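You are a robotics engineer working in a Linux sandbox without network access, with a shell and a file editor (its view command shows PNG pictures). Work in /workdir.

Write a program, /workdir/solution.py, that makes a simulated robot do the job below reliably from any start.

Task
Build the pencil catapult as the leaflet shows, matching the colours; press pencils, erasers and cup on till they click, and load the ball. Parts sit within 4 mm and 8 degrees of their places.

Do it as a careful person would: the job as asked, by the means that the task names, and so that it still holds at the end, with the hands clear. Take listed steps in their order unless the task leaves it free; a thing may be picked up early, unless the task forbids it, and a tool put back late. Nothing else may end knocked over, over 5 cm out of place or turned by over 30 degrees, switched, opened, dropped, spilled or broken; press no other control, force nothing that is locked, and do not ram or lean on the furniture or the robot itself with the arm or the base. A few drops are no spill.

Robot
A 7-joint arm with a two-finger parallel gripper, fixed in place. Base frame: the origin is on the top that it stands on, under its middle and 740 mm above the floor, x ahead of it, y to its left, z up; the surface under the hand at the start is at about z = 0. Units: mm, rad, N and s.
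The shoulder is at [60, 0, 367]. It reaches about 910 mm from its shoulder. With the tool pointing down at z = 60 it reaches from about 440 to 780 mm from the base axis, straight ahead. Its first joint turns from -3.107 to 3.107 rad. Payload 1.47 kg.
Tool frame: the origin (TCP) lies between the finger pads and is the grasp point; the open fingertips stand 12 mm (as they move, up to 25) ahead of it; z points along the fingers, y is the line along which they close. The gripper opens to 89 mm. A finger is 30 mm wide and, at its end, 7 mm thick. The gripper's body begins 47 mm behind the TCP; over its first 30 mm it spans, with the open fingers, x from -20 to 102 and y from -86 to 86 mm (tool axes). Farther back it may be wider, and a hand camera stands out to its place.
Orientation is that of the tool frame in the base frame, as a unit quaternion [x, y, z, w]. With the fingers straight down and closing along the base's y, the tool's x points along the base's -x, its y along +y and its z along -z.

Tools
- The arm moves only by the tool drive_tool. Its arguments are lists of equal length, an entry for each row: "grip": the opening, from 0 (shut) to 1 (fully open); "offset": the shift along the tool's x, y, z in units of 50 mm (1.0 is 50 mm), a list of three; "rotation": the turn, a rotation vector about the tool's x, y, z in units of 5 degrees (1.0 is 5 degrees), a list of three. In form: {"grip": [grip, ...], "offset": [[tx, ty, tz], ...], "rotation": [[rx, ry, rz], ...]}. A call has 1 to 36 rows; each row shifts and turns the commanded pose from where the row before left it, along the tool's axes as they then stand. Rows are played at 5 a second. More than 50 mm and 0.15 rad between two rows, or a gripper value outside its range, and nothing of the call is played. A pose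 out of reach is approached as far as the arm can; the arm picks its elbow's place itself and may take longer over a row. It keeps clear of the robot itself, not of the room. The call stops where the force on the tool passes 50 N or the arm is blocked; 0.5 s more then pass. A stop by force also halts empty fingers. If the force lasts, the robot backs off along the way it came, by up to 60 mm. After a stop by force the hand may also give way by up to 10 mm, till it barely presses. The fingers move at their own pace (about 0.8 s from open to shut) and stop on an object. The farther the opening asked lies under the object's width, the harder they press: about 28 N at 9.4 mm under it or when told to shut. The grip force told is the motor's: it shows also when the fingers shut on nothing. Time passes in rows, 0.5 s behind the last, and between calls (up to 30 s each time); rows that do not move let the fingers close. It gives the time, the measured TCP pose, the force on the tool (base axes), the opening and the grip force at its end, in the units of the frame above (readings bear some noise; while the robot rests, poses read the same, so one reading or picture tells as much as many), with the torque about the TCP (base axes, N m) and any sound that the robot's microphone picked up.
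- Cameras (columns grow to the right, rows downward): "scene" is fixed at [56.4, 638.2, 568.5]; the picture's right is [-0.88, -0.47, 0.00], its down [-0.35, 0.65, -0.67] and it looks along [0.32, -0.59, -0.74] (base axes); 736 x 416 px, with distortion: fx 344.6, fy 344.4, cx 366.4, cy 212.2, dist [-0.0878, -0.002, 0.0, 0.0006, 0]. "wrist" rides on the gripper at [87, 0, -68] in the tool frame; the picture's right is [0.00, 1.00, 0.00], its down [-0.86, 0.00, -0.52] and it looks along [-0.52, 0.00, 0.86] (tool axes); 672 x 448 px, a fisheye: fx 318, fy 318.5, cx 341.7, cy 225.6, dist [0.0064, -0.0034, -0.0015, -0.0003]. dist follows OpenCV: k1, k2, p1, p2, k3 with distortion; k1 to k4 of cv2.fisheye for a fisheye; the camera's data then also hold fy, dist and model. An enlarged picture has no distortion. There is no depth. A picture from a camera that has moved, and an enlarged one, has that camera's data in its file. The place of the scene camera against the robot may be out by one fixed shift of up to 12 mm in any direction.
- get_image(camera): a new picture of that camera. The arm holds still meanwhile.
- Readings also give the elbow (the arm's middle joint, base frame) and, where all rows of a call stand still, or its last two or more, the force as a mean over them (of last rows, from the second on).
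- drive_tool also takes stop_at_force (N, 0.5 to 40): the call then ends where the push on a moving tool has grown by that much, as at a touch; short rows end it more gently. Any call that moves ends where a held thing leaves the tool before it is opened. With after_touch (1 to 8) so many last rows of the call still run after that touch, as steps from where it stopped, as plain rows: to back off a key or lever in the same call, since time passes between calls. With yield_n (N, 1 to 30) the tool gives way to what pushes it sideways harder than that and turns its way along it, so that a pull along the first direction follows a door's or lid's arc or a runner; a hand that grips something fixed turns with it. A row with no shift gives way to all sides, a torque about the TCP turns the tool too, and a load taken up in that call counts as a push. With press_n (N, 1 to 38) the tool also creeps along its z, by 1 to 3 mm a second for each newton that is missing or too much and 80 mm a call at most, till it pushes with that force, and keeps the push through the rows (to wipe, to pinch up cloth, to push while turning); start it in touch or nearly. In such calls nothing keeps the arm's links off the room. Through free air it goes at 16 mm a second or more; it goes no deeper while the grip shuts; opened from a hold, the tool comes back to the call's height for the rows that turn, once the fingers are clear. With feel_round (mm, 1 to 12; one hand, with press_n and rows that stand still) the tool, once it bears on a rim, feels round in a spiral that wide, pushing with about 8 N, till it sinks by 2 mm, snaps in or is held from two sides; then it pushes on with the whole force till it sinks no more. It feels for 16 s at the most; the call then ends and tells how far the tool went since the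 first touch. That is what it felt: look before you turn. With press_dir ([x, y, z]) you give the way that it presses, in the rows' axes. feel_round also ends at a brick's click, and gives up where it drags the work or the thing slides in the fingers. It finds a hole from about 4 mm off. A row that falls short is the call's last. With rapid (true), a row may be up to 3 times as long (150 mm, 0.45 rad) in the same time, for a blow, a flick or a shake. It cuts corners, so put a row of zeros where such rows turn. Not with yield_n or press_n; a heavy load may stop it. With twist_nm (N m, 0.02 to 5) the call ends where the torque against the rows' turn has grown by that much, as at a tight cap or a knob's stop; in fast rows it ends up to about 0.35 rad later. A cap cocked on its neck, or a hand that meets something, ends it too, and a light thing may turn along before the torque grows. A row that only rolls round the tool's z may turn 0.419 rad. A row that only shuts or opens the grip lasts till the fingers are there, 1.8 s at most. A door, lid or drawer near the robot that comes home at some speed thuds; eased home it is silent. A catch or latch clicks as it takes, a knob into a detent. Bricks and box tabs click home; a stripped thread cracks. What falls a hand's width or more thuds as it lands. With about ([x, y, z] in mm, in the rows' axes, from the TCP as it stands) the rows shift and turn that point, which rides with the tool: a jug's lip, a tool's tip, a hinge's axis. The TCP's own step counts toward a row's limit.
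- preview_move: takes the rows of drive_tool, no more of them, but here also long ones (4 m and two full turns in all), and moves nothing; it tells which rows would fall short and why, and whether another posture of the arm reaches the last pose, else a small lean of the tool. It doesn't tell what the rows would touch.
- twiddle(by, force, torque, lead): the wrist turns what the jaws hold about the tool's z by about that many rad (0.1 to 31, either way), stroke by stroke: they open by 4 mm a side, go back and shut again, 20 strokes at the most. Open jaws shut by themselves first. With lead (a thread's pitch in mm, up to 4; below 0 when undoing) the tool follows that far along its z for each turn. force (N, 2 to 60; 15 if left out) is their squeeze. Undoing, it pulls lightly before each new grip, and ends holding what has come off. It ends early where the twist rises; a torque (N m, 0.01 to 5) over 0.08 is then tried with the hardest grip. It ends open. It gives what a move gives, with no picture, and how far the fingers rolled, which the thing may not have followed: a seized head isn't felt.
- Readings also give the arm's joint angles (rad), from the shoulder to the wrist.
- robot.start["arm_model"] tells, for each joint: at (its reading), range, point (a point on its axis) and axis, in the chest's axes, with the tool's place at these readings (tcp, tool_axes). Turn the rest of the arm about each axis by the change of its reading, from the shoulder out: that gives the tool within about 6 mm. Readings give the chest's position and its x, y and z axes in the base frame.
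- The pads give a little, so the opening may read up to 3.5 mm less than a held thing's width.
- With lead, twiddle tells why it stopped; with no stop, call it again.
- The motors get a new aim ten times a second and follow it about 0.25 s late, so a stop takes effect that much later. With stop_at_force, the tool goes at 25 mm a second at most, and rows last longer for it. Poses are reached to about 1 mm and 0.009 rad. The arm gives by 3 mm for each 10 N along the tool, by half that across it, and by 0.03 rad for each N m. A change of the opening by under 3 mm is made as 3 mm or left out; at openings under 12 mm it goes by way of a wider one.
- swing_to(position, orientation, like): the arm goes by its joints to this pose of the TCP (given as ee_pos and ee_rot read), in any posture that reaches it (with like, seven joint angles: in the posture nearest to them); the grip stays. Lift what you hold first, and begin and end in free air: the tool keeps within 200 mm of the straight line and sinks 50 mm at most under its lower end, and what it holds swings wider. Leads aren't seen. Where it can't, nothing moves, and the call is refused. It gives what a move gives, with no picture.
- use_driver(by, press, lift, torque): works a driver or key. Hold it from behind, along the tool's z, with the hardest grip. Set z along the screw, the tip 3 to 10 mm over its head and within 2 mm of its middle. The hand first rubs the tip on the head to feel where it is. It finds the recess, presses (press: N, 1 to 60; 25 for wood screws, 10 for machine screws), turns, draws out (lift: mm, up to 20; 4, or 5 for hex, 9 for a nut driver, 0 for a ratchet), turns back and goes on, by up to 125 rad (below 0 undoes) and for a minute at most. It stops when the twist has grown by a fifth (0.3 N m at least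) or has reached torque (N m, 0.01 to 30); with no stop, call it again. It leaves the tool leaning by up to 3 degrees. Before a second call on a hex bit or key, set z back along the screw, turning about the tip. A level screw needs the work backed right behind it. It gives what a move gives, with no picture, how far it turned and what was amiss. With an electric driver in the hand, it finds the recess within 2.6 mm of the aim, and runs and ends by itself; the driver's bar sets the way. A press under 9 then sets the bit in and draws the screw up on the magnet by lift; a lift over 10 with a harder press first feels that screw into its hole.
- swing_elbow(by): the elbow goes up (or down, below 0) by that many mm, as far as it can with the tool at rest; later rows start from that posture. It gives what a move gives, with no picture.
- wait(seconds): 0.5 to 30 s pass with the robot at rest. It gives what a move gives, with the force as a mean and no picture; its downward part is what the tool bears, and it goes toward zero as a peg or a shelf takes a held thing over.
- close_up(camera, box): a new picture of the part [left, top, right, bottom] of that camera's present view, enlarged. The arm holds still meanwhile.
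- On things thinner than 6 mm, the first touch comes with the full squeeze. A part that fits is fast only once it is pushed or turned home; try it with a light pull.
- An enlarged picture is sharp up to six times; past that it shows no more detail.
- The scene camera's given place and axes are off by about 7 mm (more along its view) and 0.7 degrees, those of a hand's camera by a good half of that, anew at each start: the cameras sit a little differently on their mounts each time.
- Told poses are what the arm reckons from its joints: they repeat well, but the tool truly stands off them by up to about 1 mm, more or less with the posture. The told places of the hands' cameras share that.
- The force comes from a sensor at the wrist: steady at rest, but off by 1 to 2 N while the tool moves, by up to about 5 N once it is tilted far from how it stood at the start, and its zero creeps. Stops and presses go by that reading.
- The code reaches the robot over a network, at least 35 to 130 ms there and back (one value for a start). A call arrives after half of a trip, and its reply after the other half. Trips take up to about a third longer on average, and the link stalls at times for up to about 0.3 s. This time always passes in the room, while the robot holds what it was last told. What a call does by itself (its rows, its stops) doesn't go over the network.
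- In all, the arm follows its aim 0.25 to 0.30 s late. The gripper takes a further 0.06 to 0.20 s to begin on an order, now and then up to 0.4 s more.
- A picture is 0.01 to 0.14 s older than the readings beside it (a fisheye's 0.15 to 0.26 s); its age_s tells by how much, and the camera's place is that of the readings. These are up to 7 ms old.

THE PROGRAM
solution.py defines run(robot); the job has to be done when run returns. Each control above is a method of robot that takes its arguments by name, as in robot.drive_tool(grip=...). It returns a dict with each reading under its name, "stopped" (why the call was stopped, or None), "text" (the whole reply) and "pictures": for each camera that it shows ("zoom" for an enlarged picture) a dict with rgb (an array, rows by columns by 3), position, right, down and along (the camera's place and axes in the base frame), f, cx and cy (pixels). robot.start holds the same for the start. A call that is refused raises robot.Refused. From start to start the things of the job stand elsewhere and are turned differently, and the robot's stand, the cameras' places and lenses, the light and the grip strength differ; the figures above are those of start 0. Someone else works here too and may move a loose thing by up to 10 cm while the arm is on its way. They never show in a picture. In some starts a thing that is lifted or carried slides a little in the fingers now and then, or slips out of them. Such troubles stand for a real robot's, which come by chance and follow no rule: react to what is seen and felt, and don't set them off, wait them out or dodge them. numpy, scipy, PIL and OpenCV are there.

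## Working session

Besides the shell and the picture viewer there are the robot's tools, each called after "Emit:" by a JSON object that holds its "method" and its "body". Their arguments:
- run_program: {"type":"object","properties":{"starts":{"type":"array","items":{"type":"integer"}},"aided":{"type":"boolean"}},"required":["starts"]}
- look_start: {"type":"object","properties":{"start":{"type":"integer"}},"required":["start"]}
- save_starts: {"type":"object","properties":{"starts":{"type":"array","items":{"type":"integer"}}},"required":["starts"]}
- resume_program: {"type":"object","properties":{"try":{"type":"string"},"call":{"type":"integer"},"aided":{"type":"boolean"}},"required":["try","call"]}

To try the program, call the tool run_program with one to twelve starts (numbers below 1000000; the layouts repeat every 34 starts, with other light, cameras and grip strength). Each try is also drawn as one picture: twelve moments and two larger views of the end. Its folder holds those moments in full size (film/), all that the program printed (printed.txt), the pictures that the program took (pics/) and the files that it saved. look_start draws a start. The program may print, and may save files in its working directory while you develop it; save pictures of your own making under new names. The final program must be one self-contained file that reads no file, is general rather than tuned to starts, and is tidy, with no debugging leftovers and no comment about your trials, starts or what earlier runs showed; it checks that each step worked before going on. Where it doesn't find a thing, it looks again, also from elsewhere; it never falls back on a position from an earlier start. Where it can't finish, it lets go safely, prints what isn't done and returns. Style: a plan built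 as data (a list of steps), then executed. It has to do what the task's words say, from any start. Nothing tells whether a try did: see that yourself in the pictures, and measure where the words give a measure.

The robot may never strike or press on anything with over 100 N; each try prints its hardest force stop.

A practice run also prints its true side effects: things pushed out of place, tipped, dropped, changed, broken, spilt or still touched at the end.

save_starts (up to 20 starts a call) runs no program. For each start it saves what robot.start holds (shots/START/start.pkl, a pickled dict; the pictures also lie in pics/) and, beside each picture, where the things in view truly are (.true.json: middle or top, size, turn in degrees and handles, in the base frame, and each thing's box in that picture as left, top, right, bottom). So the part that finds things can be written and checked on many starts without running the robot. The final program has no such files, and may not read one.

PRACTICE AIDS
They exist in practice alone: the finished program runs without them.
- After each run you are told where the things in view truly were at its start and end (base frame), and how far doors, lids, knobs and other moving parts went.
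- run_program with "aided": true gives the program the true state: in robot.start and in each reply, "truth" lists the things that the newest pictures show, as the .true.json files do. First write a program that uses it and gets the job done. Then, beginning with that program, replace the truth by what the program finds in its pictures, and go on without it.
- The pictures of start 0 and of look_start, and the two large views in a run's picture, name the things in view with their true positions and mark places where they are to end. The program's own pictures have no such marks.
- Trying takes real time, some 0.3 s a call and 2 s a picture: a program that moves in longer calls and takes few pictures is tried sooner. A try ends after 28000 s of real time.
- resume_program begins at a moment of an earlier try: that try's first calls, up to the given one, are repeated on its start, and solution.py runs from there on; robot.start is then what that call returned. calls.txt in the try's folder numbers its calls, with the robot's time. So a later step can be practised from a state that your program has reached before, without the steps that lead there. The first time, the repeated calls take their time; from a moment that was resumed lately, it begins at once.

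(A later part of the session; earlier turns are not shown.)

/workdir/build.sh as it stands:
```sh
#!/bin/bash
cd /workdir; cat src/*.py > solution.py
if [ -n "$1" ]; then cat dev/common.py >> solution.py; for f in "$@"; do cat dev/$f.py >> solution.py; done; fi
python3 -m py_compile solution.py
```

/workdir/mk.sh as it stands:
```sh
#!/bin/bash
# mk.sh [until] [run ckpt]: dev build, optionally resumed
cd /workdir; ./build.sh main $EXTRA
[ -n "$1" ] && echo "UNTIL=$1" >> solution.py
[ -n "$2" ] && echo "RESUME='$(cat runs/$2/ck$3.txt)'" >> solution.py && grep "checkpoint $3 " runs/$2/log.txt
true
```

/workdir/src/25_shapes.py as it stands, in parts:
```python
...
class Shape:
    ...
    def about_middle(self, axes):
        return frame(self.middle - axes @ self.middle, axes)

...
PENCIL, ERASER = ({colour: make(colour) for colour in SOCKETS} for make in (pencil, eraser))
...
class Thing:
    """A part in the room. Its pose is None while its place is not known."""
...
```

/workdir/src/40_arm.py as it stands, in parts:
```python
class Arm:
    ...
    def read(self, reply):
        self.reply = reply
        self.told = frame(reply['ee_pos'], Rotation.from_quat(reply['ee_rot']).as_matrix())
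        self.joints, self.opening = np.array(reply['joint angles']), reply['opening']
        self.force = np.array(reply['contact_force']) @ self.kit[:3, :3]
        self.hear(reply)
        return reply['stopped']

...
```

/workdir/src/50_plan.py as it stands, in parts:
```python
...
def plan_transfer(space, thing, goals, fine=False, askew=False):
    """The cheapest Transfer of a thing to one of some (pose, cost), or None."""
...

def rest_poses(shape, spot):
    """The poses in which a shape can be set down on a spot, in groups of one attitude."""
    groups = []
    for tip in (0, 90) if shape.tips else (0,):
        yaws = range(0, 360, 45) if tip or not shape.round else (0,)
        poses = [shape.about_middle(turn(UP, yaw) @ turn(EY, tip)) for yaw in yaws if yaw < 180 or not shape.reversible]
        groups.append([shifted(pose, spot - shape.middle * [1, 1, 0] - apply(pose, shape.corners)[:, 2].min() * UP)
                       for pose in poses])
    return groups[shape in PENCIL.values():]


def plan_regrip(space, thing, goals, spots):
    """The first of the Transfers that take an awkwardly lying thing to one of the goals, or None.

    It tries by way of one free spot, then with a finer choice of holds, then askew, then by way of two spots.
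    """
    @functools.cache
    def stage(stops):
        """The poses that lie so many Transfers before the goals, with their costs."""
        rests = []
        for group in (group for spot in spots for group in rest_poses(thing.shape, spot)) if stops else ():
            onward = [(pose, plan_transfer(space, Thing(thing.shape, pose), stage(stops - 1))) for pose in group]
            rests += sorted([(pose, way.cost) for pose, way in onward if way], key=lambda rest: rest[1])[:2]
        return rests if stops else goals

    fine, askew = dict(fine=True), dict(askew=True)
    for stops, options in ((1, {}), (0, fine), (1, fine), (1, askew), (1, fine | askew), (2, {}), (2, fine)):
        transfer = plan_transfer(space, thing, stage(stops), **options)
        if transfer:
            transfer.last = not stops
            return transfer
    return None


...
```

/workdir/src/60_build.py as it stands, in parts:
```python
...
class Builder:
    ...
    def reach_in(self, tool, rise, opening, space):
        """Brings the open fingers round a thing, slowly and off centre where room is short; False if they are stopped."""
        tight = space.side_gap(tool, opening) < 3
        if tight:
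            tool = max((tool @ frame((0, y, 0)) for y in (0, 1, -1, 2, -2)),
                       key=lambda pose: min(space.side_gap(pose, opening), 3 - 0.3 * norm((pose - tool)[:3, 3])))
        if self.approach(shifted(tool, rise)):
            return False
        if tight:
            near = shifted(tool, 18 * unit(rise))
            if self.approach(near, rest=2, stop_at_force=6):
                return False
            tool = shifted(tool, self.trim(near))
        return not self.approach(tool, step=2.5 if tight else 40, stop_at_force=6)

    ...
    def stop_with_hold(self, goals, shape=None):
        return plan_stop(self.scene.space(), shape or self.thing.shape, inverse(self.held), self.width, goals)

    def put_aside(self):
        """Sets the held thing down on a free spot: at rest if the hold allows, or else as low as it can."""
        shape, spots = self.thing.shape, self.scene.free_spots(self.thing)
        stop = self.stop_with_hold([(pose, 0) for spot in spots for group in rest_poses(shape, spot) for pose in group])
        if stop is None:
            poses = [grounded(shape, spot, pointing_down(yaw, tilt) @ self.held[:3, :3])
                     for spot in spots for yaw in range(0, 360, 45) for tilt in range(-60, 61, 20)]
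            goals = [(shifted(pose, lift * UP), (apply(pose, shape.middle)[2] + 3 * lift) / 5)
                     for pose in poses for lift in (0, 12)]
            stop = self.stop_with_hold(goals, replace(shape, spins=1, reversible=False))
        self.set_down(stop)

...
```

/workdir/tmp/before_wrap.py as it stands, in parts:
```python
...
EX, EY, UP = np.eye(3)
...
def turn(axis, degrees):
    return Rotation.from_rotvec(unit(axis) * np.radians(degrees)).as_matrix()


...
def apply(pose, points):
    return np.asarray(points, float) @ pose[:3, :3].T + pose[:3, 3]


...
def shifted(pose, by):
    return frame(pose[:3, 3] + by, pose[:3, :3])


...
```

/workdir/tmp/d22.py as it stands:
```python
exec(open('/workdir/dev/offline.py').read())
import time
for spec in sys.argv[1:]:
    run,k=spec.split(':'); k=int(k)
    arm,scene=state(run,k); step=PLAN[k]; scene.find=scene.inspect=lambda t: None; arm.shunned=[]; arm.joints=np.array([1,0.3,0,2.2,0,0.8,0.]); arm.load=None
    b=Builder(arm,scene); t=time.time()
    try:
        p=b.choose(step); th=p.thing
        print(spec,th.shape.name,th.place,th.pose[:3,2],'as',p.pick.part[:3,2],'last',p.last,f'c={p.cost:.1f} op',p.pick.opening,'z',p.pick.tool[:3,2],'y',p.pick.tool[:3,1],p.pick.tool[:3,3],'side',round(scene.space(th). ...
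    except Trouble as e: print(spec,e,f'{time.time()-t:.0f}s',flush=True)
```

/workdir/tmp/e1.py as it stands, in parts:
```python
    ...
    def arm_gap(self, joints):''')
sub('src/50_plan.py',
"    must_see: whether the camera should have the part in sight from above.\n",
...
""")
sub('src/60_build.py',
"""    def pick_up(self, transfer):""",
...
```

```bash
cd /workdir && export OMP_NUM_THREADS=1 && python3 - <<'E'
p='src/50_plan.py'; s=open(p).read()
old=s[s.index("def rest_poses(shape, spot):"):s.index("    fine, askew = dict(fine=True)")]
new='''def rest_poses(shape, spots):
    """The poses in which a shape can be set down on some spots."""
    tips = (90,) if shape in PENCIL.values() else (0, 90) if shape.tips else (0,)
    poses = [shape.about_middle(turn(UP, yaw) @ turn(EY, tip)) for tip in tips
             for yaw in (range(0, 180 if shape.reversible else 360, 45) if tip or not shape.round else (0,))]
    return [shifted(pose, spot - shape.middle * [1, 1, 0] - apply(pose, shape.corners)[:, 2].min() * UP)
            for spot in spots for pose in poses]


def plan_regrip(space, thing, goals, spots):
    """The first of the Transfers that take an awkwardly lying thing to one of the goals, or None.

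    It tries by way of one free spot, then with a finer choice of holds, then askew, then by way of two spots.
    """
    @functools.cache
    def stage(stops):
        """The poses that lie so many Transfers before the goals, with their costs."""
        if not stops:
            return goals
        onward = [(pose, plan_transfer(space, Thing(thing.shape, pose), stage(stops - 1)))
                  for pose in rest_poses(thing.shape, spots)]
        return [(pose, way.cost) for pose, way in onward if way]

'''
s=s.replace(old,new); open(p,'w').write(s)
p='src/60_build.py'; s=open(p).read()
old="        stop = self.stop_with_hold([(pose, 0) for spot in spots for group in rest_poses(shape, spot) for pose in group])\n"
assert old in s
s=s.replace(old,"        stop = self.stop_with_hold([(pose, 0) for pose in rest_poses(shape, spots)])\n"); open(p,'w').write(s)
E
grep -n "rest_poses" src/*.py dev/*.py
(python3 tmp/d22.py 027_start22:16 027_start20:7 027_start21:7 025_start39:13 > tmp/o1.txt 2>&1 &  python3 tmp/d22.py 025_start12:16 027_start23:8 027_start28:9 027_start28:8 > tmp/o2.txt 2>&1; wait); cat tmp/o1.txt tmp/o2.txt
```

```text
src/50_plan.py:215:def rest_poses(shape, spots):
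src/50_plan.py:235:                  for pose in rest_poses(thing.shape, spots)]
src/60_build.py:455:        stop = self.stop_with_hold([(pose, 0) for pose in rest_poses(shape, spots)])
027_start22:16 red eraser [-132.45 -342.04   19.09] [-0.23 -0.97 -0.  ] as [-0.74 -0.67 -0.  ] last False c=21.1 op 49.4 z [-0.64 -0.58 -0.5 ] y [-0.67  0.74  0.  ] [-116.67 -327.89   38.08] side 2.3 67s
027_start20:7 tube [ 150.4  -339.13    8.61] [-0.97  0.22  0.  ] as [-0.8 -0.6  0. ] last False c=11.3 op 46.4 z [-0.4  -0.3  -0.87] y [ 0.6 -0.8 -0. ] [ 158.42 -333.07   31.01] side 2.9 31s
027_start21:7 tube [153.72 321.63   8.59] [-1.    0.03  0.  ] as [-0.95 -0.32  0.  ] last False c=11.8 op 43.4 z [ 0.67  0.22 -0.71] y [ 0.32 -0.95  0.  ] [147.39 319.51  30.23] side 5.1 31s
025_start39:13 blue eraser [ -56.93 -135.21   19.1 ] [-0.86  0.51  0.  ] as [-0.86  0.51  0.  ] last False c=12.7 op 51.5 z [ 0.07  0.11 -0.99] y [ 0.86 -0.51 -0.  ] [ -65.45 -149.73   39.96] side 2.8 64s
025_start12:16 red eraser [-127.76 -270.89   19.12] [-0.56 -0.83  0.  ] as [-0.56 -0.83  0.  ] last False c=15.4 op 44.5 z [-0.66  0.44 -0.61] y [ 0.56  0.83 -0.  ] [-120.68 -275.59   41.16] side 1.1 42s
027_start23:8 block [  46.85 -138.8    19.71] [-0.  0.  1.] as [-0.  0.  1.] last True c=5.8 op 37.0 z [-0.26  0.01 -0.97] y [ 0.04  1.   -0.  ] [  69.06 -139.63   48.1 ] side 3.5 0s
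027_start28:9 block [ 82.49 140.55  19.73] [ 0. -0.  1.] as [ 0. -0.  1.] last True c=3.9 op 30.0 z [ 0.26  0.04 -0.97] y [-0.16  0.99  0.  ] [ 80.28 140.17  45.11] side 1.6 0s
027_start28:8 block [   3.   -185.99   19.73] [-0. -0.  1.] as [-0. -0.  1.] last True c=1.7 op 37.0 z [-0.06  0.25 -0.97] y [-0.97 -0.24 -0.  ] [   4.25 -191.36   42.1 ] side 6.2 0s
```

```bash
cd /workdir && awk 'length>120{print FILENAME": "FNR}' src/*.py; cat dev/main.py | head -80; cat dev/tl.sh dev/lg.sh
```

```text
src/60_build.py: 154
import sys, base64, zlib
class Counted:
    def __init__(self, robot, n=0): self._r=robot; self.n=n; self.start=robot.start; self.Refused=robot.Refused
    def __getattr__(self, name):
        f=getattr(self._r,name)
        def g(**k):
            self.n+=1
            try: r=f(**k)
            except self.Refused as e: LASTERR[0]=str(e); raise
            if 'truth' in r: self.truth=r['truth']
            return r
        return g
FITS=[]
_fit=fit_shape
def fit_shape(shape,pose,views,screens,spans,freedom,pivot=None,resting=False,**kw):
    f=_fit(shape,pose,views,screens,spans,freedom,pivot,resting,**kw); who=sys._getframe(1).f_code.co_name
    k=1
    while who in ('<listcomp>','best','fit_loose','fit_held'): k+=1; who=sys._getframe(k).f_code.co_name
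    if who not in ('search','check','fit_slid','<genexpr>') or (who=='check' and f.count>=20 and f.support<0.4):
        P=frame(apply(pose,shape.middle)) if pivot is None else pivot; d=inverse(P)@least_change(shape,pose,f.pose)@P
        log(f"  fit#{len(FITS)} {who} {shape.name} v{[v.number for v in views]} sup={f.support:.2f}/{f.worst:.2f} n={f.count} d={d[:3,3]} {np.degrees(rotvec(d[:3,:3]))} at {f.pose[:3,3]}")
        FITS.append(dict(who=who,shape=shape.name,start=pose,pose=f.pose,views=[v.number for v in views],screens=screens and [(s.pose,s.half,s.rounding) for s in screens.solids],spans=spans,freedom=freedom,pivot=pivot,resting=resting,kw=kw))
    return f
_fs=fit_slid
def fit_slid(shape,pose,tool,view,screens,sideways):
    f=_fs(shape,pose,tool,view,screens,sideways); P=tool@frame((0,0,14)); d=inverse(P)@least_change(shape,pose,f.pose)@P
    log(f"  fit#{len(FITS)} SLID {shape.name} v{view.number} sup={f.support:.2f} n={f.count} d={d[:3,3]} {np.degrees(rotvec(d[:3,:3]))}")
    FITS.append(dict(who='slid',shape=shape.name,start=pose,pose=f.pose,views=[view.number],screens=screens and [(s.pose,s.half,s.rounding) for s in screens.solids],pivot=P))
    return f
_choose=Builder.choose
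def _ch(self,step):
    t=time.time(); p=_choose(self,step); th=p.thing; h=inverse(p.pick.tool)@p.pick.part
    log(f"  plan {'' if p.last else 'REGRIP to '+str(apply(p.place.part,th.shape.middle).round())+str(p.place.part[:3,2])} {th.shape.name} at {th.place.round()} axis {th.pose[:3,2]} c={p.cost:.1f} op={p.pick.opening} pick z{p.pick.tool[:3,2]} place z{p.place.tool[:3,2]} x{p.place.tool[:3,0]} held {h[:3,3].round()} {time.time()-t:.1f}s")
    return p
Builder.choose=_ch
_search=Scene.search
def _se(self,views,*a):
    m=self.missing(); t=time.time(); _search(self,views,*a)
    log(f'  search v{[v.number for v in views]} {time.time()-t:.1f}s', [(x.shape.name, None if x.pose is None else x.place.round().tolist()) for x in m] if len(m)<10 else '')
Scene.search=_se
_tinit=Trouble.__init__
def _ti(self,*a): _tinit(self,*a); log('  TROUBLE',*a)
Trouble.__init__=_ti
def checkpoint(robot,arm,scene,k):
    st=dict(n=robot.n,k=k,arm={a:b for a,b in arm.__dict__.items() if a not in ('robot','model','lens','reply')},lens={**arm.lens,'rgb':arm.lens['rgb']*0},start={a:b for a,b in START.items() if a not in('pictures','truth')},
        things=[(t.pose,t.last_place,t.fitted) for t in scene.things],leaflet=[(s.pose,s.half) for s in scene.leaflet],steps=[])
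    open(f'ck{k}.txt','w').write(base64.b64encode(zlib.compress(pickle.dumps(st))).decode()); log(f'== checkpoint {k} call {robot.n} t={arm.reply["clock"]}')
def save(arm,scene):
    for r in RECORD:
        if isinstance(r['picture']['rgb'],np.ndarray) and r['picture']['rgb'].ndim==3: r['picture']={**r['picture'],'rgb':cv2.imencode('.jpg',r['picture']['rgb'],[1,96,cv2.IMWRITE_JPEG_SAMPLING_FACTOR,cv2.IMWRITE_JPEG_SAMPLING_FACTOR_444])[1]}
    pickle.dump(dict(views=RECORD,kit=arm.kit,error=arm.camera_error,gains=arm.gains,mount=arm.mount,start=START,things=[t.pose for t in scene.things],fits=FITS),open('rec.pkl','wb'))
def boot(robot):
    global START
    if 'RESUME' in globals():
        st=pickle.loads(zlib.decompress(base64.b64decode(RESUME))); now=robot.start; robot=Counted(robot,st['n'])
        START=robot.start={**st['start'],'pictures':{'wrist':st['lens']}}; arm=Arm(robot); arm.__dict__.update(st['arm']); scene=Scene(arm)
        for t,s in zip(scene.things,st['things']): t.pose,t.last_place,t.fitted=s
        if 'leaflet' in st: scene.leaflet=[Solid(*s) for s in st['leaflet']]
        return robot,arm,scene,st['k']
    robot=Counted(robot); START=robot.start; arm=Arm(robot); find_kit(arm); scene=Scene(arm); scene.set_up()
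    log('leaflet',len(scene.leaflet),scene.leaflet[0].pose[:3,3]); log('kit',arm.kit[:3,3],arm.camera_error[:3,3],arm.gains,'missing',[t.shape.name for t in scene.missing()])
    return robot,arm,scene,0
def run(robot):
    robot,arm,scene,k0=boot(robot); b=Builder(arm,scene); t0=time.time()
    try:
        for k in range(k0,globals().get('UNTIL',len(PLAN))):
            arm.pause(); checkpoint(robot,arm,scene,k); log('##',PLAN[k]); b.carry_out(PLAN[k])
        arm.pause(); checkpoint(robot,arm,scene,k+1)
        if k==len(PLAN)-1: print('BUILT',arm.reply['clock'])
    except Exception:
        log(traceback.format_exc()); print(PLAN[k],traceback.format_exc()[-200:])
    try: b.withdraw()
    except Exception: log(traceback.format_exc()); print(traceback.format_exc()[-200:])
    log('real',time.time()-t0); save(arm,scene)
#!/bin/bash
for d in /workdir/runs/$1_start*; do echo "== ${d##*/}"; awk '/^## /{s=substr($0,9,28)} /TROUBLE|SLID.*sup=0.[89]|SLID.*sup=1|REGRIP/{t=$0; sub(/^ */,"",t); if(t~/REGRIP/) t="regrip"; print s": "substr(t,1,90)}' $d/log.txt | uniq -c | sed 's/^ *//'; done
#!/bin/bash
# lg.sh run [from-pattern] [to-pattern]: compact log
sed -e 's/q=\[[^]]*\] //; s/   drive t=/ d /; s/   swing t=/ s /; s/{.stop_at_force.: \([0-9]*\)}/S\1/; s/  */ /g; s/\[ /[/g; s/ \]/]/g; s/ g=[0-9.]*//' -e "s/'stops so far: [^']*'\(, \)\?//; s/ \[\]//; s/\['stopped in row [0-9]*: the fo'\]/STOP/; s/ n=[0-9]* \(\[\|S\)/ \1/" runs/$1/log.txt | awk -v p="$2" -v e="$3" 'f&&e!=""&&$0~e{exit} f||p==""||$0~p{f=1;print}' | cut -c1-${W:-200}
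```

```bash
cd /workdir && sed -i 's|"""Brings the open fingers round a thing, slowly and off centre where room is short; False if they are stopped."""|"""Brings the open fingers round a thing, slowly and off centre where room is short; False if stopped."""|' src/60_build.py && awk 'length>120{print FILENAME": "FNR}' src/*.py; ./mk.sh; tail -2 solution.py
```

```text
    except Exception: log(traceback.format_exc()); print(traceback.format_exc()[-200:])
    log('real',time.time()-t0); save(arm,scene)
```

Emit:
{"method": "run_program", "body": {"starts": [20,21,22,23,28,12,39]}}

```text
start 20: the program ran to its end; ended at 773 s after 551 calls; force stops 0; side effects: none; picture: runs/029_start20/film.png
truly, at the start (base frame, mm): black spacer tube middle [282.0, 677.0, 29.0], turned 164.0 degrees; black spacer tube middle [484.0, 55.0, 8.0], turned 79.0 degrees; black spacer tube middle [294.0, 103.0, 29.0], turned -42.0 degrees; black spacer tube middle [321.0, 722.0, 29.0], turned 17.0 degrees; notched bearing block middle [358.0, 600.0, 20.0], turned -90.0 degrees; white keeper bar middle [283.0, 600.0, 24.0], turned -90.0 degrees; notched bearing block middle [358.0, 190.0, 20.0], turned -90.0 degrees; white keeper bar middle [283.0, 190.0, 24.0], turned -90.0 degrees; throwing arm middle [216.0, 400.0, 30.0], turned -90.0 degrees; cork ball middle [414.0, 65.0, 22.0], turned 9.0 degrees; red jumbo pencil middle [428.0, 575.0, 63.0], turned -90.0 degrees; red cap eraser middle [241.0, 147.0, 19.0], turned 108.0 degrees; yellow jumbo pencil middle [428.0, 215.0, 63.0], turned -90.0 degrees; yellow cap eraser middle [140.0, 631.0, 8.0], turned -46.0 degrees; green jumbo pencil middle [428.0, 155.0, 63.0], turned -90.0 degrees; green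 cap eraser middle [119.0, 603.0, 8.0], turned -14.0 degrees
truly, at the end (base frame, mm): black spacer tube middle [370.0, 399.0, 47.0], turned 54.0 degrees; black spacer tube middle [298.0, 399.0, 47.0], turned 106.0 degrees; black spacer tube middle [369.0, 342.0, 47.0], turned 121.0 degrees; black spacer tube middle [297.0, 342.0, 47.0], turned 87.0 degrees; notched bearing block middle [297.0, 372.0, 74.0], turned 90.0 degrees; white keeper bar middle [298.0, 371.0, 87.0], turned 89.0 degrees; notched bearing block middle [370.0, 372.0, 74.0], turned -90.0 degrees; white keeper bar middle [369.0, 371.0, 87.0], turned -90.0 degrees; throwing arm middle [334.0, 397.0, 80.0], turned -90.0 degrees; cork ball middle [331.0, 482.0, 103.0], turned 34.0 degrees; red cap eraser middle [297.0, 399.0, 111.0], turned 60.0 degrees; yellow cap eraser middle [297.0, 343.0, 111.0], turned -76.0 degrees; green cap eraser middle [369.0, 399.0, 111.0], turned -45.0 degrees; blue cap eraser middle [369.0, 343.0, 111.0], turned -166.0 degrees; orange throwing cup middle [334.0, 482.0, 94.0], turned -55.0 degrees; catapult base middle [333.0, 396.0, 42.0], turned -90.0 degrees
Trying again (step 7, yellow eraser on its pencil): the yellow eraser was not gripped.
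Trying again (step 7, yellow eraser on its pencil): the yellow eraser is not where it was.
BUILT 768.3

start 21: the program ran to its end; ended at 864 s after 603 calls; force stops 0; side effects: none; picture: runs/029_start21/film.png
truly, at the start (base frame, mm): black spacer tube middle [488.0, 668.0, 8.0], turned -91.0 degrees; black spacer tube middle [303.0, 22.0, 29.0], turned -174.0 degrees; black spacer tube middle [426.0, -15.0, 18.0], turned 138.0 degrees; black spacer tube middle [363.0, 645.0, 29.0], turned -90.0 degrees; notched bearing block middle [347.0, 543.0, 20.0], turned -40.0 degrees; white keeper bar middle [283.0, 550.0, 24.0], turned -90.0 degrees; notched bearing block middle [379.0, 134.0, 20.0], turned 120.0 degrees; white keeper bar middle [283.0, 140.0, 24.0], turned -90.0 degrees; throwing arm middle [216.0, 350.0, 30.0], turned -90.0 degrees; cork ball middle [395.0, 53.0, 22.0], turned -166.0 degrees; red jumbo pencil middle [428.0, 525.0, 63.0], turned -90.0 degrees; red cap eraser middle [197.0, 46.0, 19.0], turned 157.0 degrees; yellow jumbo pencil middle [428.0, 165.0, 63.0], turned -90.0 degrees; yellow cap eraser middle [115.0, 578.0, 8.0], turned 139.0 degrees; green jumbo pencil middle [428.0, 105.0, 63.0], turned -90.0 degrees; green cap eraser middle [219.0, 518.0, 19.0], turned 24.0 degrees
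truly, at the end (base frame, mm): black spacer tube middle [298.0, 348.0, 47.0], turned 74.0 degrees; black spacer tube middle [369.0, 349.0, 47.0], turned 15.0 degrees; notched bearing block middle [298.0, 321.0, 74.0], turned 90.0 degrees; white keeper bar middle [297.0, 321.0, 87.0], turned 90.0 degrees; notched bearing block middle [370.0, 320.0, 74.0], turned -90.0 degrees; white keeper bar middle [369.0, 320.0, 87.0], turned -90.0 degrees; throwing arm middle [334.0, 345.0, 80.0], turned -90.0 degrees; cork ball middle [332.0, 429.0, 103.0], turned -44.0 degrees; red cap eraser middle [297.0, 349.0, 111.0], turned 45.0 degrees; yellow cap eraser middle [297.0, 293.0, 111.0], turned 135.0 degrees; green cap eraser middle [369.0, 349.0, 111.0], turned -166.0 degrees; blue cap eraser middle [369.0, 293.0, 111.0], turned 46.0 degrees; orange throwing cup middle [334.0, 431.0, 94.0], turned 53.0 degrees; catapult base middle [333.0, 346.0, 42.0], turned -90.0 degrees; catapult kit board middle [313.0, 345.0, 16.0], turned -90.0 degrees; catapult leaflet middle [583.0, 345.0, 133.0], turned -90.0 degrees
Trying again (step 4, block on yellow and red): the block was not gripped.
Trying again (step 4, block on yellow and red): the block is not where it was.
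BUILT 859.4

start 22: the program ran to its end; ended at 870 s after 587 calls; force stops 0; side effects: none; picture: runs/029_start22/film.png
truly, at the start (base frame, mm): black spacer tube middle [395.0, 719.0, 29.0], turned 99.0 degrees; black spacer tube middle [337.0, 136.0, 29.0], turned -141.0 degrees; black spacer tube middle [352.0, 50.0, 29.0], turned 17.0 degrees; black spacer tube middle [205.0, 714.0, 29.0], turned 125.0 degrees; notched bearing block middle [383.0, 403.0, 20.0], turned 115.0 degrees; white keeper bar middle [233.0, 600.0, 24.0], turned -90.0 degrees; notched bearing block middle [399.0, 284.0, 20.0], turned -100.0 degrees; white keeper bar middle [233.0, 190.0, 24.0], turned -90.0 degrees; throwing arm middle [166.0, 400.0, 30.0], turned -90.0 degrees; cork ball middle [231.0, 62.0, 22.0], turned -75.0 degrees; red jumbo pencil middle [378.0, 575.0, 63.0], turned -90.0 degrees; red cap eraser middle [150.0, 53.0, 19.0], turned -66.0 degrees; yellow jumbo pencil middle [378.0, 215.0, 63.0], turned -90.0 degrees; yellow cap eraser middle [98.0, 607.0, 8.0], turned 88.0 degrees; green jumbo pencil middle [378.0, 155.0, 63.0], turned -90.0 degrees; green cap eraser middle [153.0, 575.0, 30.0], turned -90.0 degrees
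truly, at the end (base frame, mm): black spacer tube middle [319.0, 399.0, 47.0], turned -112.0 degrees; black spacer tube middle [248.0, 398.0, 47.0], turned -10.0 degrees; notched bearing block middle [319.0, 371.0, 74.0], turned 89.0 degrees; white keeper bar middle [247.0, 371.0, 87.0], turned -91.0 degrees; notched bearing block middle [247.0, 371.0, 74.0], turned -90.0 degrees; white keeper bar middle [319.0, 372.0, 87.0], turned -90.0 degrees; throwing arm middle [282.0, 396.0, 80.0], turned -91.0 degrees; cork ball middle [284.0, 479.0, 103.0], turned -33.0 degrees; red cap eraser middle [247.0, 399.0, 111.0], turned -89.0 degrees; yellow cap eraser middle [247.0, 343.0, 111.0], turned 61.0 degrees; green cap eraser middle [319.0, 399.0, 111.0], turned -57.0 degrees; blue cap eraser middle [319.0, 343.0, 111.0], turned 60.0 degrees; orange throwing cup middle [283.0, 481.0, 94.0], turned 123.0 degrees; catapult base middle [283.0, 396.0, 42.0], turned -90.0 degrees; catapult kit board middle [263.0, 395.0, 16.0], turned -90.0 degrees; catapult leaflet middle [533.0, 395.0, 133.0], turned -90.0 degrees
Trying again (step 9, ball in the cup): the ball is not where it was.
BUILT 865.1

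start 23: the program ran to its end; ended at 799 s after 564 calls; force stops 0; side effects: none; picture: runs/029_start23/film.png
truly, at the start (base frame, mm): black spacer tube middle [737.0, -408.0, 29.0], turned -178.0 degrees; black spacer tube middle [115.0, -276.0, 29.0], turned -129.0 degrees; black spacer tube middle [116.0, -384.0, 29.0], turned 71.0 degrees; black spacer tube middle [669.0, -195.0, 29.0], turned 120.0 degrees; notched bearing block middle [615.0, -323.0, 20.0], turned -147.0 degrees; white keeper bar middle [650.0, -233.0, 24.0], turned -180.0 degrees; notched bearing block middle [306.0, -330.0, 20.0], turned 88.0 degrees; white keeper bar middle [240.0, -233.0, 24.0], turned -180.0 degrees; throwing arm middle [449.0, -166.0, 30.0], turned -180.0 degrees; cork ball middle [168.0, -245.0, 22.0], turned -119.0 degrees; red jumbo pencil middle [625.0, -378.0, 63.0], turned -180.0 degrees; red cap eraser middle [134.0, -164.0, 19.0], turned 42.0 degrees; yellow jumbo pencil middle [265.0, -378.0, 63.0], turned -180.0 degrees; yellow cap eraser middle [694.0, -90.0, 8.0], turned 116.0 degrees; green jumbo pencil middle [205.0, -378.0, 63.0], turned -180.0 degrees; green cap eraser middle [602.0, -152.0, 19.0], turned 68.0 degrees
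truly, at the end (base frame, mm): black spacer tube middle [449.0, -247.0, 47.0], turned 106.0 degrees; black spacer tube middle [392.0, -247.0, 47.0], turned 162.0 degrees; black spacer tube middle [449.0, -320.0, 47.0], turned 77.0 degrees; notched bearing block middle [421.0, -248.0, 74.0], turned 0.0 degrees; white keeper bar middle [420.0, -247.0, 87.0], turned 178.0 degrees; notched bearing block middle [421.0, -319.0, 74.0], turned -1.0 degrees; white keeper bar middle [420.0, -319.0, 87.0], turned 180.0 degrees; throwing arm middle [446.0, -283.0, 80.0], turned 180.0 degrees; cork ball middle [531.0, -286.0, 104.0], turned -97.0 degrees; red cap eraser middle [449.0, -247.0, 111.0], turned -30.0 degrees; yellow cap eraser middle [392.0, -247.0, 111.0], turned 45.0 degrees; green cap eraser middle [448.0, -319.0, 111.0], turned -105.0 degrees; blue cap eraser middle [392.0, -319.0, 111.0], turned -148.0 degrees; orange throwing cup middle [532.0, -284.0, 94.0], turned -24.0 degrees; catapult base middle [445.0, -283.0, 42.0], turned 180.0 degrees; catapult kit board middle [445.0, -263.0, 16.0], turned -180.0 degrees
BUILT 793.9

start 28: the program ran to its end; ended at 853 s after 584 calls; force stops 0; side effects: none; picture: runs/029_start28/film.png
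truly, at the start (base frame, mm): black spacer tube middle [399.0, 452.0, 29.0], turned 129.0 degrees; black spacer tube middle [495.0, -133.0, 8.0], turned 100.0 degrees; black spacer tube middle [321.0, -170.0, 21.0], turned 1.0 degrees; black spacer tube middle [270.0, 585.0, 8.0], turned -1.0 degrees; notched bearing block middle [416.0, 336.0, 20.0], turned -171.0 degrees; white keeper bar middle [283.0, 400.0, 24.0], turned -90.0 degrees; notched bearing block middle [336.0, 9.0, 20.0], turned 104.0 degrees; white keeper bar middle [283.0, -10.0, 24.0], turned -90.0 degrees; throwing arm middle [216.0, 200.0, 30.0], turned -90.0 degrees; cork ball middle [301.0, -87.0, 22.0], turned 50.0 degrees; red jumbo pencil middle [428.0, 375.0, 63.0], turned -90.0 degrees; red cap eraser middle [234.0, -83.0, 19.0], turned 12.0 degrees; yellow jumbo pencil middle [428.0, 15.0, 63.0], turned -90.0 degrees; yellow cap eraser middle [210.0, 562.0, 12.0], turned 23.0 degrees; green jumbo pencil middle [428.0, -45.0, 63.0], turned -90.0 degrees; green cap eraser middle [135.0, 429.0, 8.0], turned -55.0 degrees
truly, at the end (base frame, mm): black spacer tube middle [297.0, 198.0, 47.0], turned -59.0 degrees; black spacer tube middle [369.0, 198.0, 47.0], turned -45.0 degrees; black spacer tube middle [297.0, 143.0, 47.0], turned -120.0 degrees; notched bearing block middle [298.0, 171.0, 74.0], turned -89.0 degrees; white keeper bar middle [298.0, 171.0, 87.0], turned -90.0 degrees; notched bearing block middle [370.0, 171.0, 74.0], turned -90.0 degrees; white keeper bar middle [370.0, 171.0, 87.0], turned -90.0 degrees; throwing arm middle [333.0, 196.0, 80.0], turned -90.0 degrees; cork ball middle [331.0, 282.0, 103.0], turned 112.0 degrees; red cap eraser middle [297.0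, 198.0, 111.0], turned 90.0 degrees; yellow cap eraser middle [297.0, 142.0, 111.0], turned 30.0 degrees; green cap eraser middle [369.0, 198.0, 111.0], turned 135.0 degrees; blue cap eraser middle [369.0, 142.0, 111.0], turned -60.0 degrees; orange throwing cup middle [333.0, 281.0, 94.0], turned 149.0 degrees; catapult base middle [333.0, 195.0, 42.0], turned -90.0 degrees; catapult kit board middle [313.0, 195.0, 16.0], turned -90.0 degrees
Trying again (step 4, block on yellow and red): the fingers met something beside the block.
BUILT 848.0

start 12: the program ran to its end; ended at 911 s after 587 calls; force stops 0; side effects: none; picture: runs/029_start12/film.png
truly, at the start (base frame, mm): black spacer tube middle [374.0, 730.0, 29.0], turned 77.0 degrees; black spacer tube middle [432.0, 171.0, 8.0], turned -90.0 degrees; black spacer tube middle [338.0, 93.0, 29.0], turned 78.0 degrees; black spacer tube middle [345.0, 661.0, 29.0], turned -118.0 degrees; notched bearing block middle [308.0, 600.0, 20.0], turned -90.0 degrees; white keeper bar middle [233.0, 600.0, 24.0], turned -90.0 degrees; notched bearing block middle [308.0, 190.0, 20.0], turned -90.0 degrees; white keeper bar middle [233.0, 190.0, 24.0], turned -90.0 degrees; throwing arm middle [166.0, 400.0, 30.0], turned -90.0 degrees; cork ball middle [246.0, 73.0, 22.0], turned 104.0 degrees; red jumbo pencil middle [378.0, 575.0, 63.0], turned -90.0 degrees; red cap eraser middle [155.0, 124.0, 19.0], turned -124.0 degrees; yellow jumbo pencil middle [378.0, 215.0, 63.0], turned -90.0 degrees; yellow cap eraser middle [188.0, 615.0, 19.0], turned 34.0 degrees; green jumbo pencil middle [378.0, 155.0, 63.0], turned -90.0 degrees; green cap eraser middle [90.0, 538.0, 8.0], turned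 102.0 degrees
truly, at the end (base frame, mm): black spacer tube middle [247.0, 397.0, 47.0], turned -31.0 degrees; black spacer tube middle [318.0, 342.0, 47.0], turned 135.0 degrees; black spacer tube middle [247.0, 343.0, 47.0], turned -104.0 degrees; black spacer tube middle [319.0, 398.0, 47.0], turned 2.0 degrees; notched bearing block middle [247.0, 371.0, 74.0], turned 90.0 degrees; white keeper bar middle [247.0, 371.0, 87.0], turned -92.0 degrees; notched bearing block middle [319.0, 371.0, 74.0], turned -90.0 degrees; white keeper bar middle [319.0, 370.0, 87.0], turned -90.0 degrees; throwing arm middle [283.0, 396.0, 80.0], turned -90.0 degrees; cork ball middle [283.0, 479.0, 103.0], turned 130.0 degrees; red cap eraser middle [247.0, 398.0, 111.0], turned 105.0 degrees; yellow cap eraser middle [247.0, 342.0, 111.0], turned 59.0 degrees; green cap eraser middle [319.0, 398.0, 111.0], turned 75.0 degrees; blue cap eraser middle [319.0, 342.0, 111.0], turned 45.0 degrees; orange throwing cup middle [284.0, 481.0, 94.0], turned -140.0 degrees; catapult base middle [283.0, 395.0, 42.0], turned -90.0 degrees
BUILT 906.2

start 39: the program ran to its end; ended at 961 s after 607 calls; force stops 0; side effects: none; picture: runs/029_start39/film.png
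truly, at the start (base frame, mm): black spacer tube middle [456.0, 524.0, 29.0], turned -172.0 degrees; black spacer tube middle [453.0, -70.0, 29.0], turned 17.0 degrees; black spacer tube middle [392.0, 9.0, 29.0], turned 178.0 degrees; black spacer tube middle [266.0, 559.0, 29.0], turned -157.0 degrees; notched bearing block middle [358.0, 450.0, 20.0], turned -90.0 degrees; white keeper bar middle [283.0, 450.0, 24.0], turned -90.0 degrees; notched bearing block middle [333.0, 38.0, 20.0], turned 104.0 degrees; white keeper bar middle [283.0, 40.0, 24.0], turned -90.0 degrees; throwing arm middle [216.0, 250.0, 30.0], turned -90.0 degrees; cork ball middle [359.0, -92.0, 22.0], turned -58.0 degrees; red jumbo pencil middle [428.0, 425.0, 63.0], turned -90.0 degrees; red cap eraser middle [243.0, -6.0, 19.0], turned 131.0 degrees; yellow jumbo pencil middle [428.0, 65.0, 63.0], turned -90.0 degrees; yellow cap eraser middle [132.0, 505.0, 8.0], turned 46.0 degrees; green jumbo pencil middle [428.0, 5.0, 63.0], turned -90.0 degrees; green cap eraser middle [129.0, 395.0, 8.0], turned 127.0 degrees
truly, at the end (base frame, mm): black spacer tube middle [369.0, 248.0, 47.0], turned 110.0 degrees; black spacer tube middle [297.0, 193.0, 47.0], turned 0.0 degrees; black spacer tube middle [297.0, 248.0, 47.0], turned 120.0 degrees; notched bearing block middle [296.0, 222.0, 74.0], turned -91.0 degrees; white keeper bar middle [297.0, 221.0, 87.0], turned -91.0 degrees; notched bearing block middle [370.0, 221.0, 74.0], turned 90.0 degrees; white keeper bar middle [369.0, 222.0, 87.0], turned -90.0 degrees; throwing arm middle [332.0, 246.0, 80.0], turned -90.0 degrees; cork ball middle [332.0, 332.0, 103.0], turned -13.0 degrees; red cap eraser middle [297.0, 249.0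, 111.0], turned 61.0 degrees; yellow cap eraser middle [297.0, 193.0, 111.0], turned 165.0 degrees; green cap eraser middle [369.0, 249.0, 111.0], turned 151.0 degrees; blue cap eraser middle [369.0, 193.0, 111.0], turned 45.0 degrees; orange throwing cup middle [333.0, 332.0, 94.0], turned 107.0 degrees; catapult base middle [333.0, 246.0, 42.0], turned -90.0 degrees; catapult kit board middle [313.0, 245.0, 16.0], turned -90.0 degrees
Trying again (step 7, blue eraser on its pencil): no hold serves for the blue eraser.
BUILT 956.6
```

```bash
cd /workdir; cp -r src bak/src029; dev/tl.sh 029; grep -h "plan REGRIP" runs/029_start{20,21,22,39}/log.txt | cut -c1-220
```

```text
== 029_start12
1 7, blue eraser on its pencil: regrip
1 7, green eraser on its penci: regrip
1 7, yellow eraser on its penc: regrip
1 7, red eraser on its pencil: regrip
== 029_start20
1 3, tube on the red pencil: regrip
1 7, yellow eraser on its penc: TROUBLE the yellow eraser was not gripped
1 7, yellow eraser on its penc: TROUBLE the yellow eraser is not where it was
== 029_start21
1 3, tube on the red pencil: regrip
1 4, block on yellow and red: TROUBLE the block was not gripped
1 4, block on yellow and red: TROUBLE the block is not where it was
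1 7, blue eraser on its pencil: regrip
1 7, yellow eraser on its penc: fit#95 SLID yellow eraser v112 sup=0.96 n=22 d=[1.15 0.94 1.48] [ 0.06  0.43 -0.1 ]
1 7, red eraser on its pencil: regrip
== 029_start22
1 7, blue eraser on its pencil: regrip
1 7, yellow eraser on its penc: regrip
1 7, red eraser on its pencil: regrip
1 9, ball in the cup: TROUBLE the ball is not where it was
== 029_start23
1 7, green eraser on its penci: regrip
1 7, red eraser on its pencil: regrip
== 029_start28
1 3, tube on the red pencil: regrip
1 4, block on yellow and red: TROUBLE the fingers met something beside the block
1 7, yellow eraser on its penc: regrip
== 029_start39
3 7, blue eraser on its pencil: regrip
1 7, blue eraser on its pencil: TROUBLE no hold serves for the blue eraser
1 7, blue eraser on its pencil: regrip
1 7, red eraser on its pencil: regrip
  plan REGRIP to [-260.  340.   18.][-0.  0. -1.] tube at [ 151. -339.    9.] axis [-0.97  0.22  0.  ] c=11.4 op=46.4 pick z[-0.4  -0.3  -0.87] place z[ 0.    0.87 -0.5 ] x[0.   0.5  0.87] held [18.  0. 16.] 34.9s
  plan REGRIP to [-260.  340.    9.][-0. -1. -0.] tube at [154. 321.   9.] axis [-1.    0.02  0.  ] c=11.7 op=43.4 pick z[ 0.67  0.23 -0.71] place z[ 0.    0.71 -0.71] x[0.   0.71 0.71] held [ 2.  0. 33.] 35.8s
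  plan REGRIP to [-260.  130.    8.][-0. -1.  0.] blue eraser at [-107. -161.   19.] axis [-0.81 -0.58  0.  ] c=9.5 op=31.4 pick z[-0. -0. -1.] place z[-0.  0. -1.] x[0. 1. 0.] held [14.  0. 18.] 49.7s
  plan REGRIP to [-245.  175.    8.][-0. -1.  0.] red eraser at [-135. -298.   19.] axis [-0.92  0.39 -0.  ] c=11.5 op=31.4 pick z[-0.46  0.19 -0.87] place z[-0.   -0.5  -0.87] x[ 0.    0.87 -0.5 ] held [21. -0. 14.] 42.
  plan REGRIP to [-260.  115.    8.][1. 0. 0.] blue eraser at [ -99. -135.   19.] axis [ 0.43  0.9  -0.  ] c=9.4 op=31.4 pick z[-0.11 -0.23 -0.97] place z[-0.26 -0.   -0.97] x[-0.97  0.    0.26] held [14.  0. 26.] 39.6s
  plan REGRIP to [-260.  250.    8.][-0. -1.  0.] yellow eraser at [-183.  212.    8.] axis [ 0.04  1.   -0.  ] c=8.6 op=51.5 pick z[-0. -0. -1.] place z[ 0. -0. -1.] x[-1.  0. -0.] held [ 8. 18. 21.] 47.4s
  plan REGRIP to [-230.  130.    8.][0.71 0.71 0.  ] red eraser at [-133. -342.   19.] axis [-0.23 -0.97 -0.01] c=21.0 op=49.4 pick z[-0.64 -0.57 -0.51] place z[ 0.61  0.61 -0.5 ] x[0.35 0.35 0.87] held [-15.  -0.  12.] 
  plan REGRIP to [-260.  355.    8.][-0. -1.  0.] blue eraser at [ -57. -135.   19.] axis [-0.87  0.5   0.  ] c=12.6 op=51.5 pick z[ 0.06  0.11 -0.99] place z[ 0.13 -0.   -0.99] x[-0.99  0.   -0.13] held [14. 18. 23.] 62
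  plan REGRIP to [-260.  355.    8.][-0. -1.  0.] blue eraser at [ -57. -135.   20.] axis [-0.87  0.5  -0.04] c=12.2 op=24.4 pick z[ 0.05  0.27 -0.96] place z[-0.   -0.13 -0.99] x[ 0.    0.99 -0.13] held [ 0.  0. 22.] 75
  plan REGRIP to [-260.  355.    8.][-0. -1.  0.] blue eraser at [ -57. -136.   19.] axis [-0.86  0.51 -0.  ] c=12.5 op=51.5 pick z[ 0.07  0.11 -0.99] place z[ 0.13 -0.   -0.99] x[-0.99  0.   -0.13] held [13. 18. 22.] 66
  plan REGRIP to [-260.  355.    8.][-0. -1.  0.] blue eraser at [ -57. -136.   19.] axis [-0.86  0.52  0.  ] c=12.5 op=51.5 pick z[ 0.07  0.11 -0.99] place z[ 0.13 -0.   -0.99] x[-0.99 -0.   -0.13] held [11. 18. 21.] 65
  plan REGRIP to [-260.  280.    8.][-0. -1.  0.] red eraser at [ -90. -250.   19.] axis [-0.65  0.76 -0.  ] c=10.4 op=31.4 pick z[-0.17  0.2  -0.97] place z[-0.   -0.26 -0.97] x[ 0.    0.97 -0.26] held [14.  0. 18.] 44.
```

View /workdir/runs/029_start22/film.png

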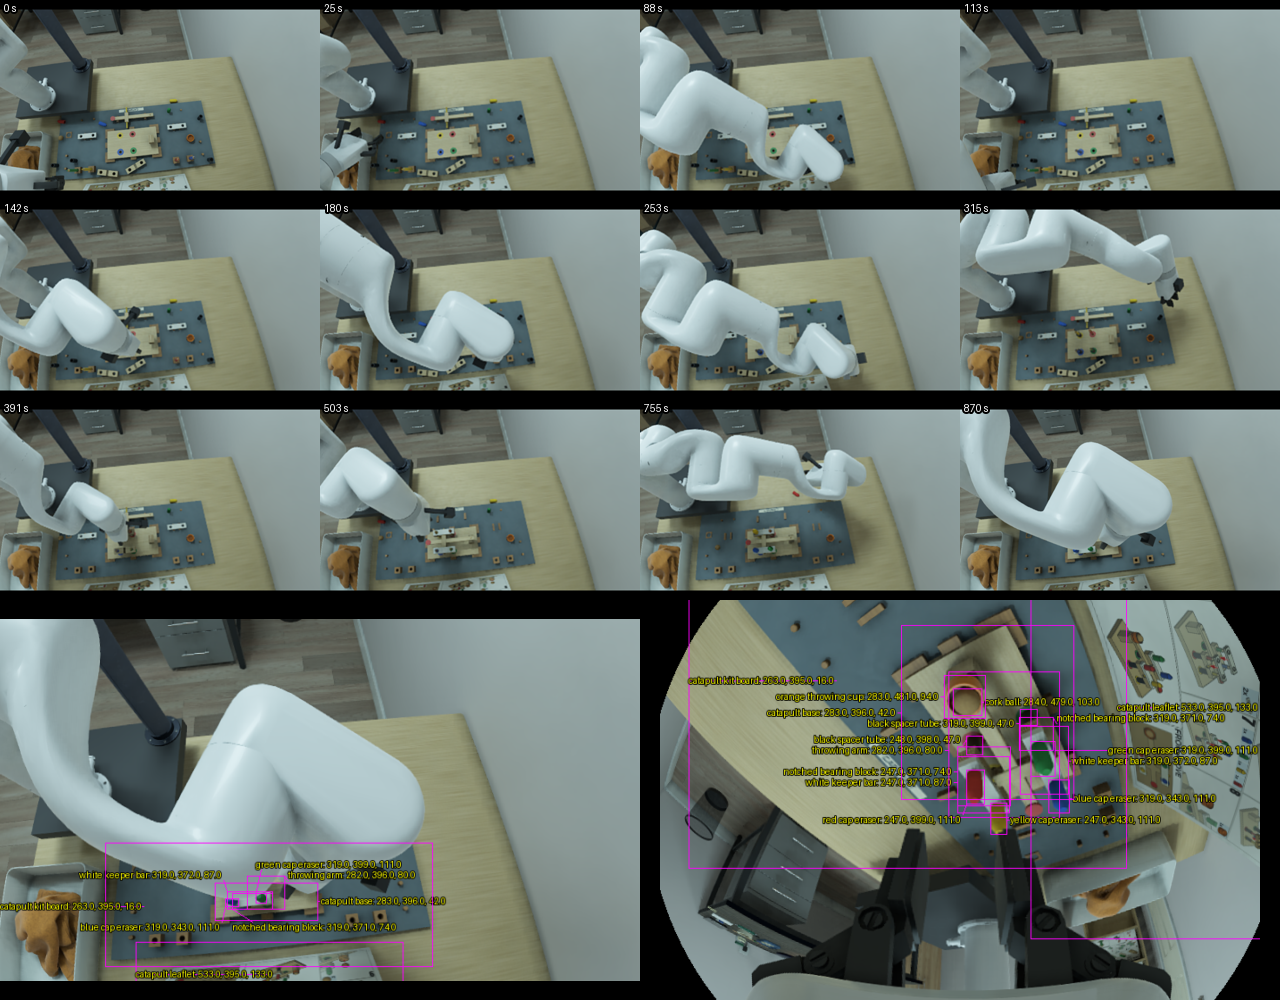

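```bash
cd /workdir && W=190 dev/lg.sh 029_start28 "block on yellow" "step 5" | head -60
```

```text
## step 4, block on yellow and red
 plan block at [82. 141. 20.] axis [0. -0. 1.] c=3.8 op=30.0 pick z[0.26 0.04 -0.97] place z[-0. -0.26 -0.97] x[0. 0.97 -0.26] held [7. 0. 34.] 0.5s
 s 445.3 [70.2 199.6 127.8] dq=0.02 op=29.5
 d 446.2 [70.2 199.6 127.8] F=[0.3 0.1 -0.1] op=29.5 
 d 447.5 [79.7 139.9 92.2] F=[0.5 0.3 0.1] op=29.5 
 fit#48 measure block v[65, 67] sup=0.89/0.86 n=288 d=[0.75 1. 0.04] [-0.28 -0.04 -0.45] at [83.23 141.49 11.03]
 fit#49 measure block v[65, 67] sup=0.85/0.85 n=243 d=[1.06 1.03 0.05] [-0.31 -0.05 -0.47] at [83.53 141.6 28.53]
 d 448.7 [80.8 139.3 92.4] F=[0.3 0.6 -0.3] op=29.5 
 d 450.9 S6 [81.2 138.8 63.6] F=[0.2 0.2 -0.2] op=29.5 
 d 453.5 S6 [81.7 139.2 47.5] F=[0.3 0.2 -0.3] op=29.5 STOP
 d 455.3 [81.7 142.2 91.1] F=[0.2 0.1 -0.2] op=29.5 
 TROUBLE the fingers met something beside the block
 plan block at [83. 142. 20.] axis [-0. 0. 1.] c=4.0 op=30.0 pick z[-0.26 -0.04 -0.97] place z[-0. -0.26 -0.97] x[-0. -0.97 0.26] held [-15. 0. 31.] 0.3s
 s 457.4 [67.9 200.1 127.] dq=0.03 op=29.5
 d 458.2 [68. 200.4 126.9] F=[-0.3 -0.4 0.] op=29.5 
 d 459.6 [77. 141. 92.2] F=[-0.5 -0.1 -0.1] op=29.5 
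 fit#50 measure block v[68, 70] sup=0.92/0.91 n=289 d=[-0.07 -0.49 -0.03] [0.21 0.02 -0.01] at [83.15 141.03 11.]
 fit#51 measure block v[68, 70] sup=0.86/0.86 n=248 d=[0.15 -0.46 -0.03] [0.21 0.02 -0.01] at [83.37 141.07 28.5]
 d 460.8 [76.9 140. 91.9] F=[-0.5 -0.2 -0.1] op=29.5 
 d 463.3 S6 [77.1 140.3 45.5] F=[-0.3 -0.3 0.1] op=29.5 
 d 464.5 [77.2 140.2 45.3] F=[-0.2 -0.6 -0.1] op=22.0 
 d 466.0 S20 [76.8 139.8 67.1] F=[-0.2 -0.3 -0.5] op=22.0 
 d 466.9 [77.2 140.2 91.5] F=[-0.2 -0.1 -0.3] op=22.0 
 s 473.4 [-35.8 -31.6 234.4] dq=0.03 op=22.0
 s 474.4 [-35.5 -31. 174.7] dq=0.05 op=22.0
 fit#52 measure_hold block v[71] sup=0.88/0.88 n=112 d=[-0.09 -0.15 0.75] [0.05 -0.03 0.02] at [-35.32 -25.07 138.94]
 fit#53 measure_hold block v[71] sup=0.88/0.88 n=111 d=[-0.51 -0.09 1.29] [0.01 -0.41 0.06] at [-35.37 -24.67 138.38]
 d 476.6 [-35.6 -31. 174.2] F=[0.1 0.1 -0.2] op=22.0 
 d 478.3 S6 [-36.2 -30.4 156.3] F=[-0. -0.2 -0.2] op=22.0 
 d 481.6 S4 [-35.7 -30.7 99.2] F=[0. 0. 0.4] op=22.0 STOP
 d 483.2 [-35.7 -30.6 99.1] F=[-0. -0.3 0.1] op=29.5 
 d 484.8 [-35.6 -30.7 175.] F=[0. 0. 0.] op=29.5 
 fit#54 height_over_seat block v[72] sup=0.52/0.52 n=103 d=[0.84 0.4 -0.98] [0.11 0.07 -0.08] at [-35.17 -24.59 63.32]
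== checkpoint 10 call 320 t=486.0
```

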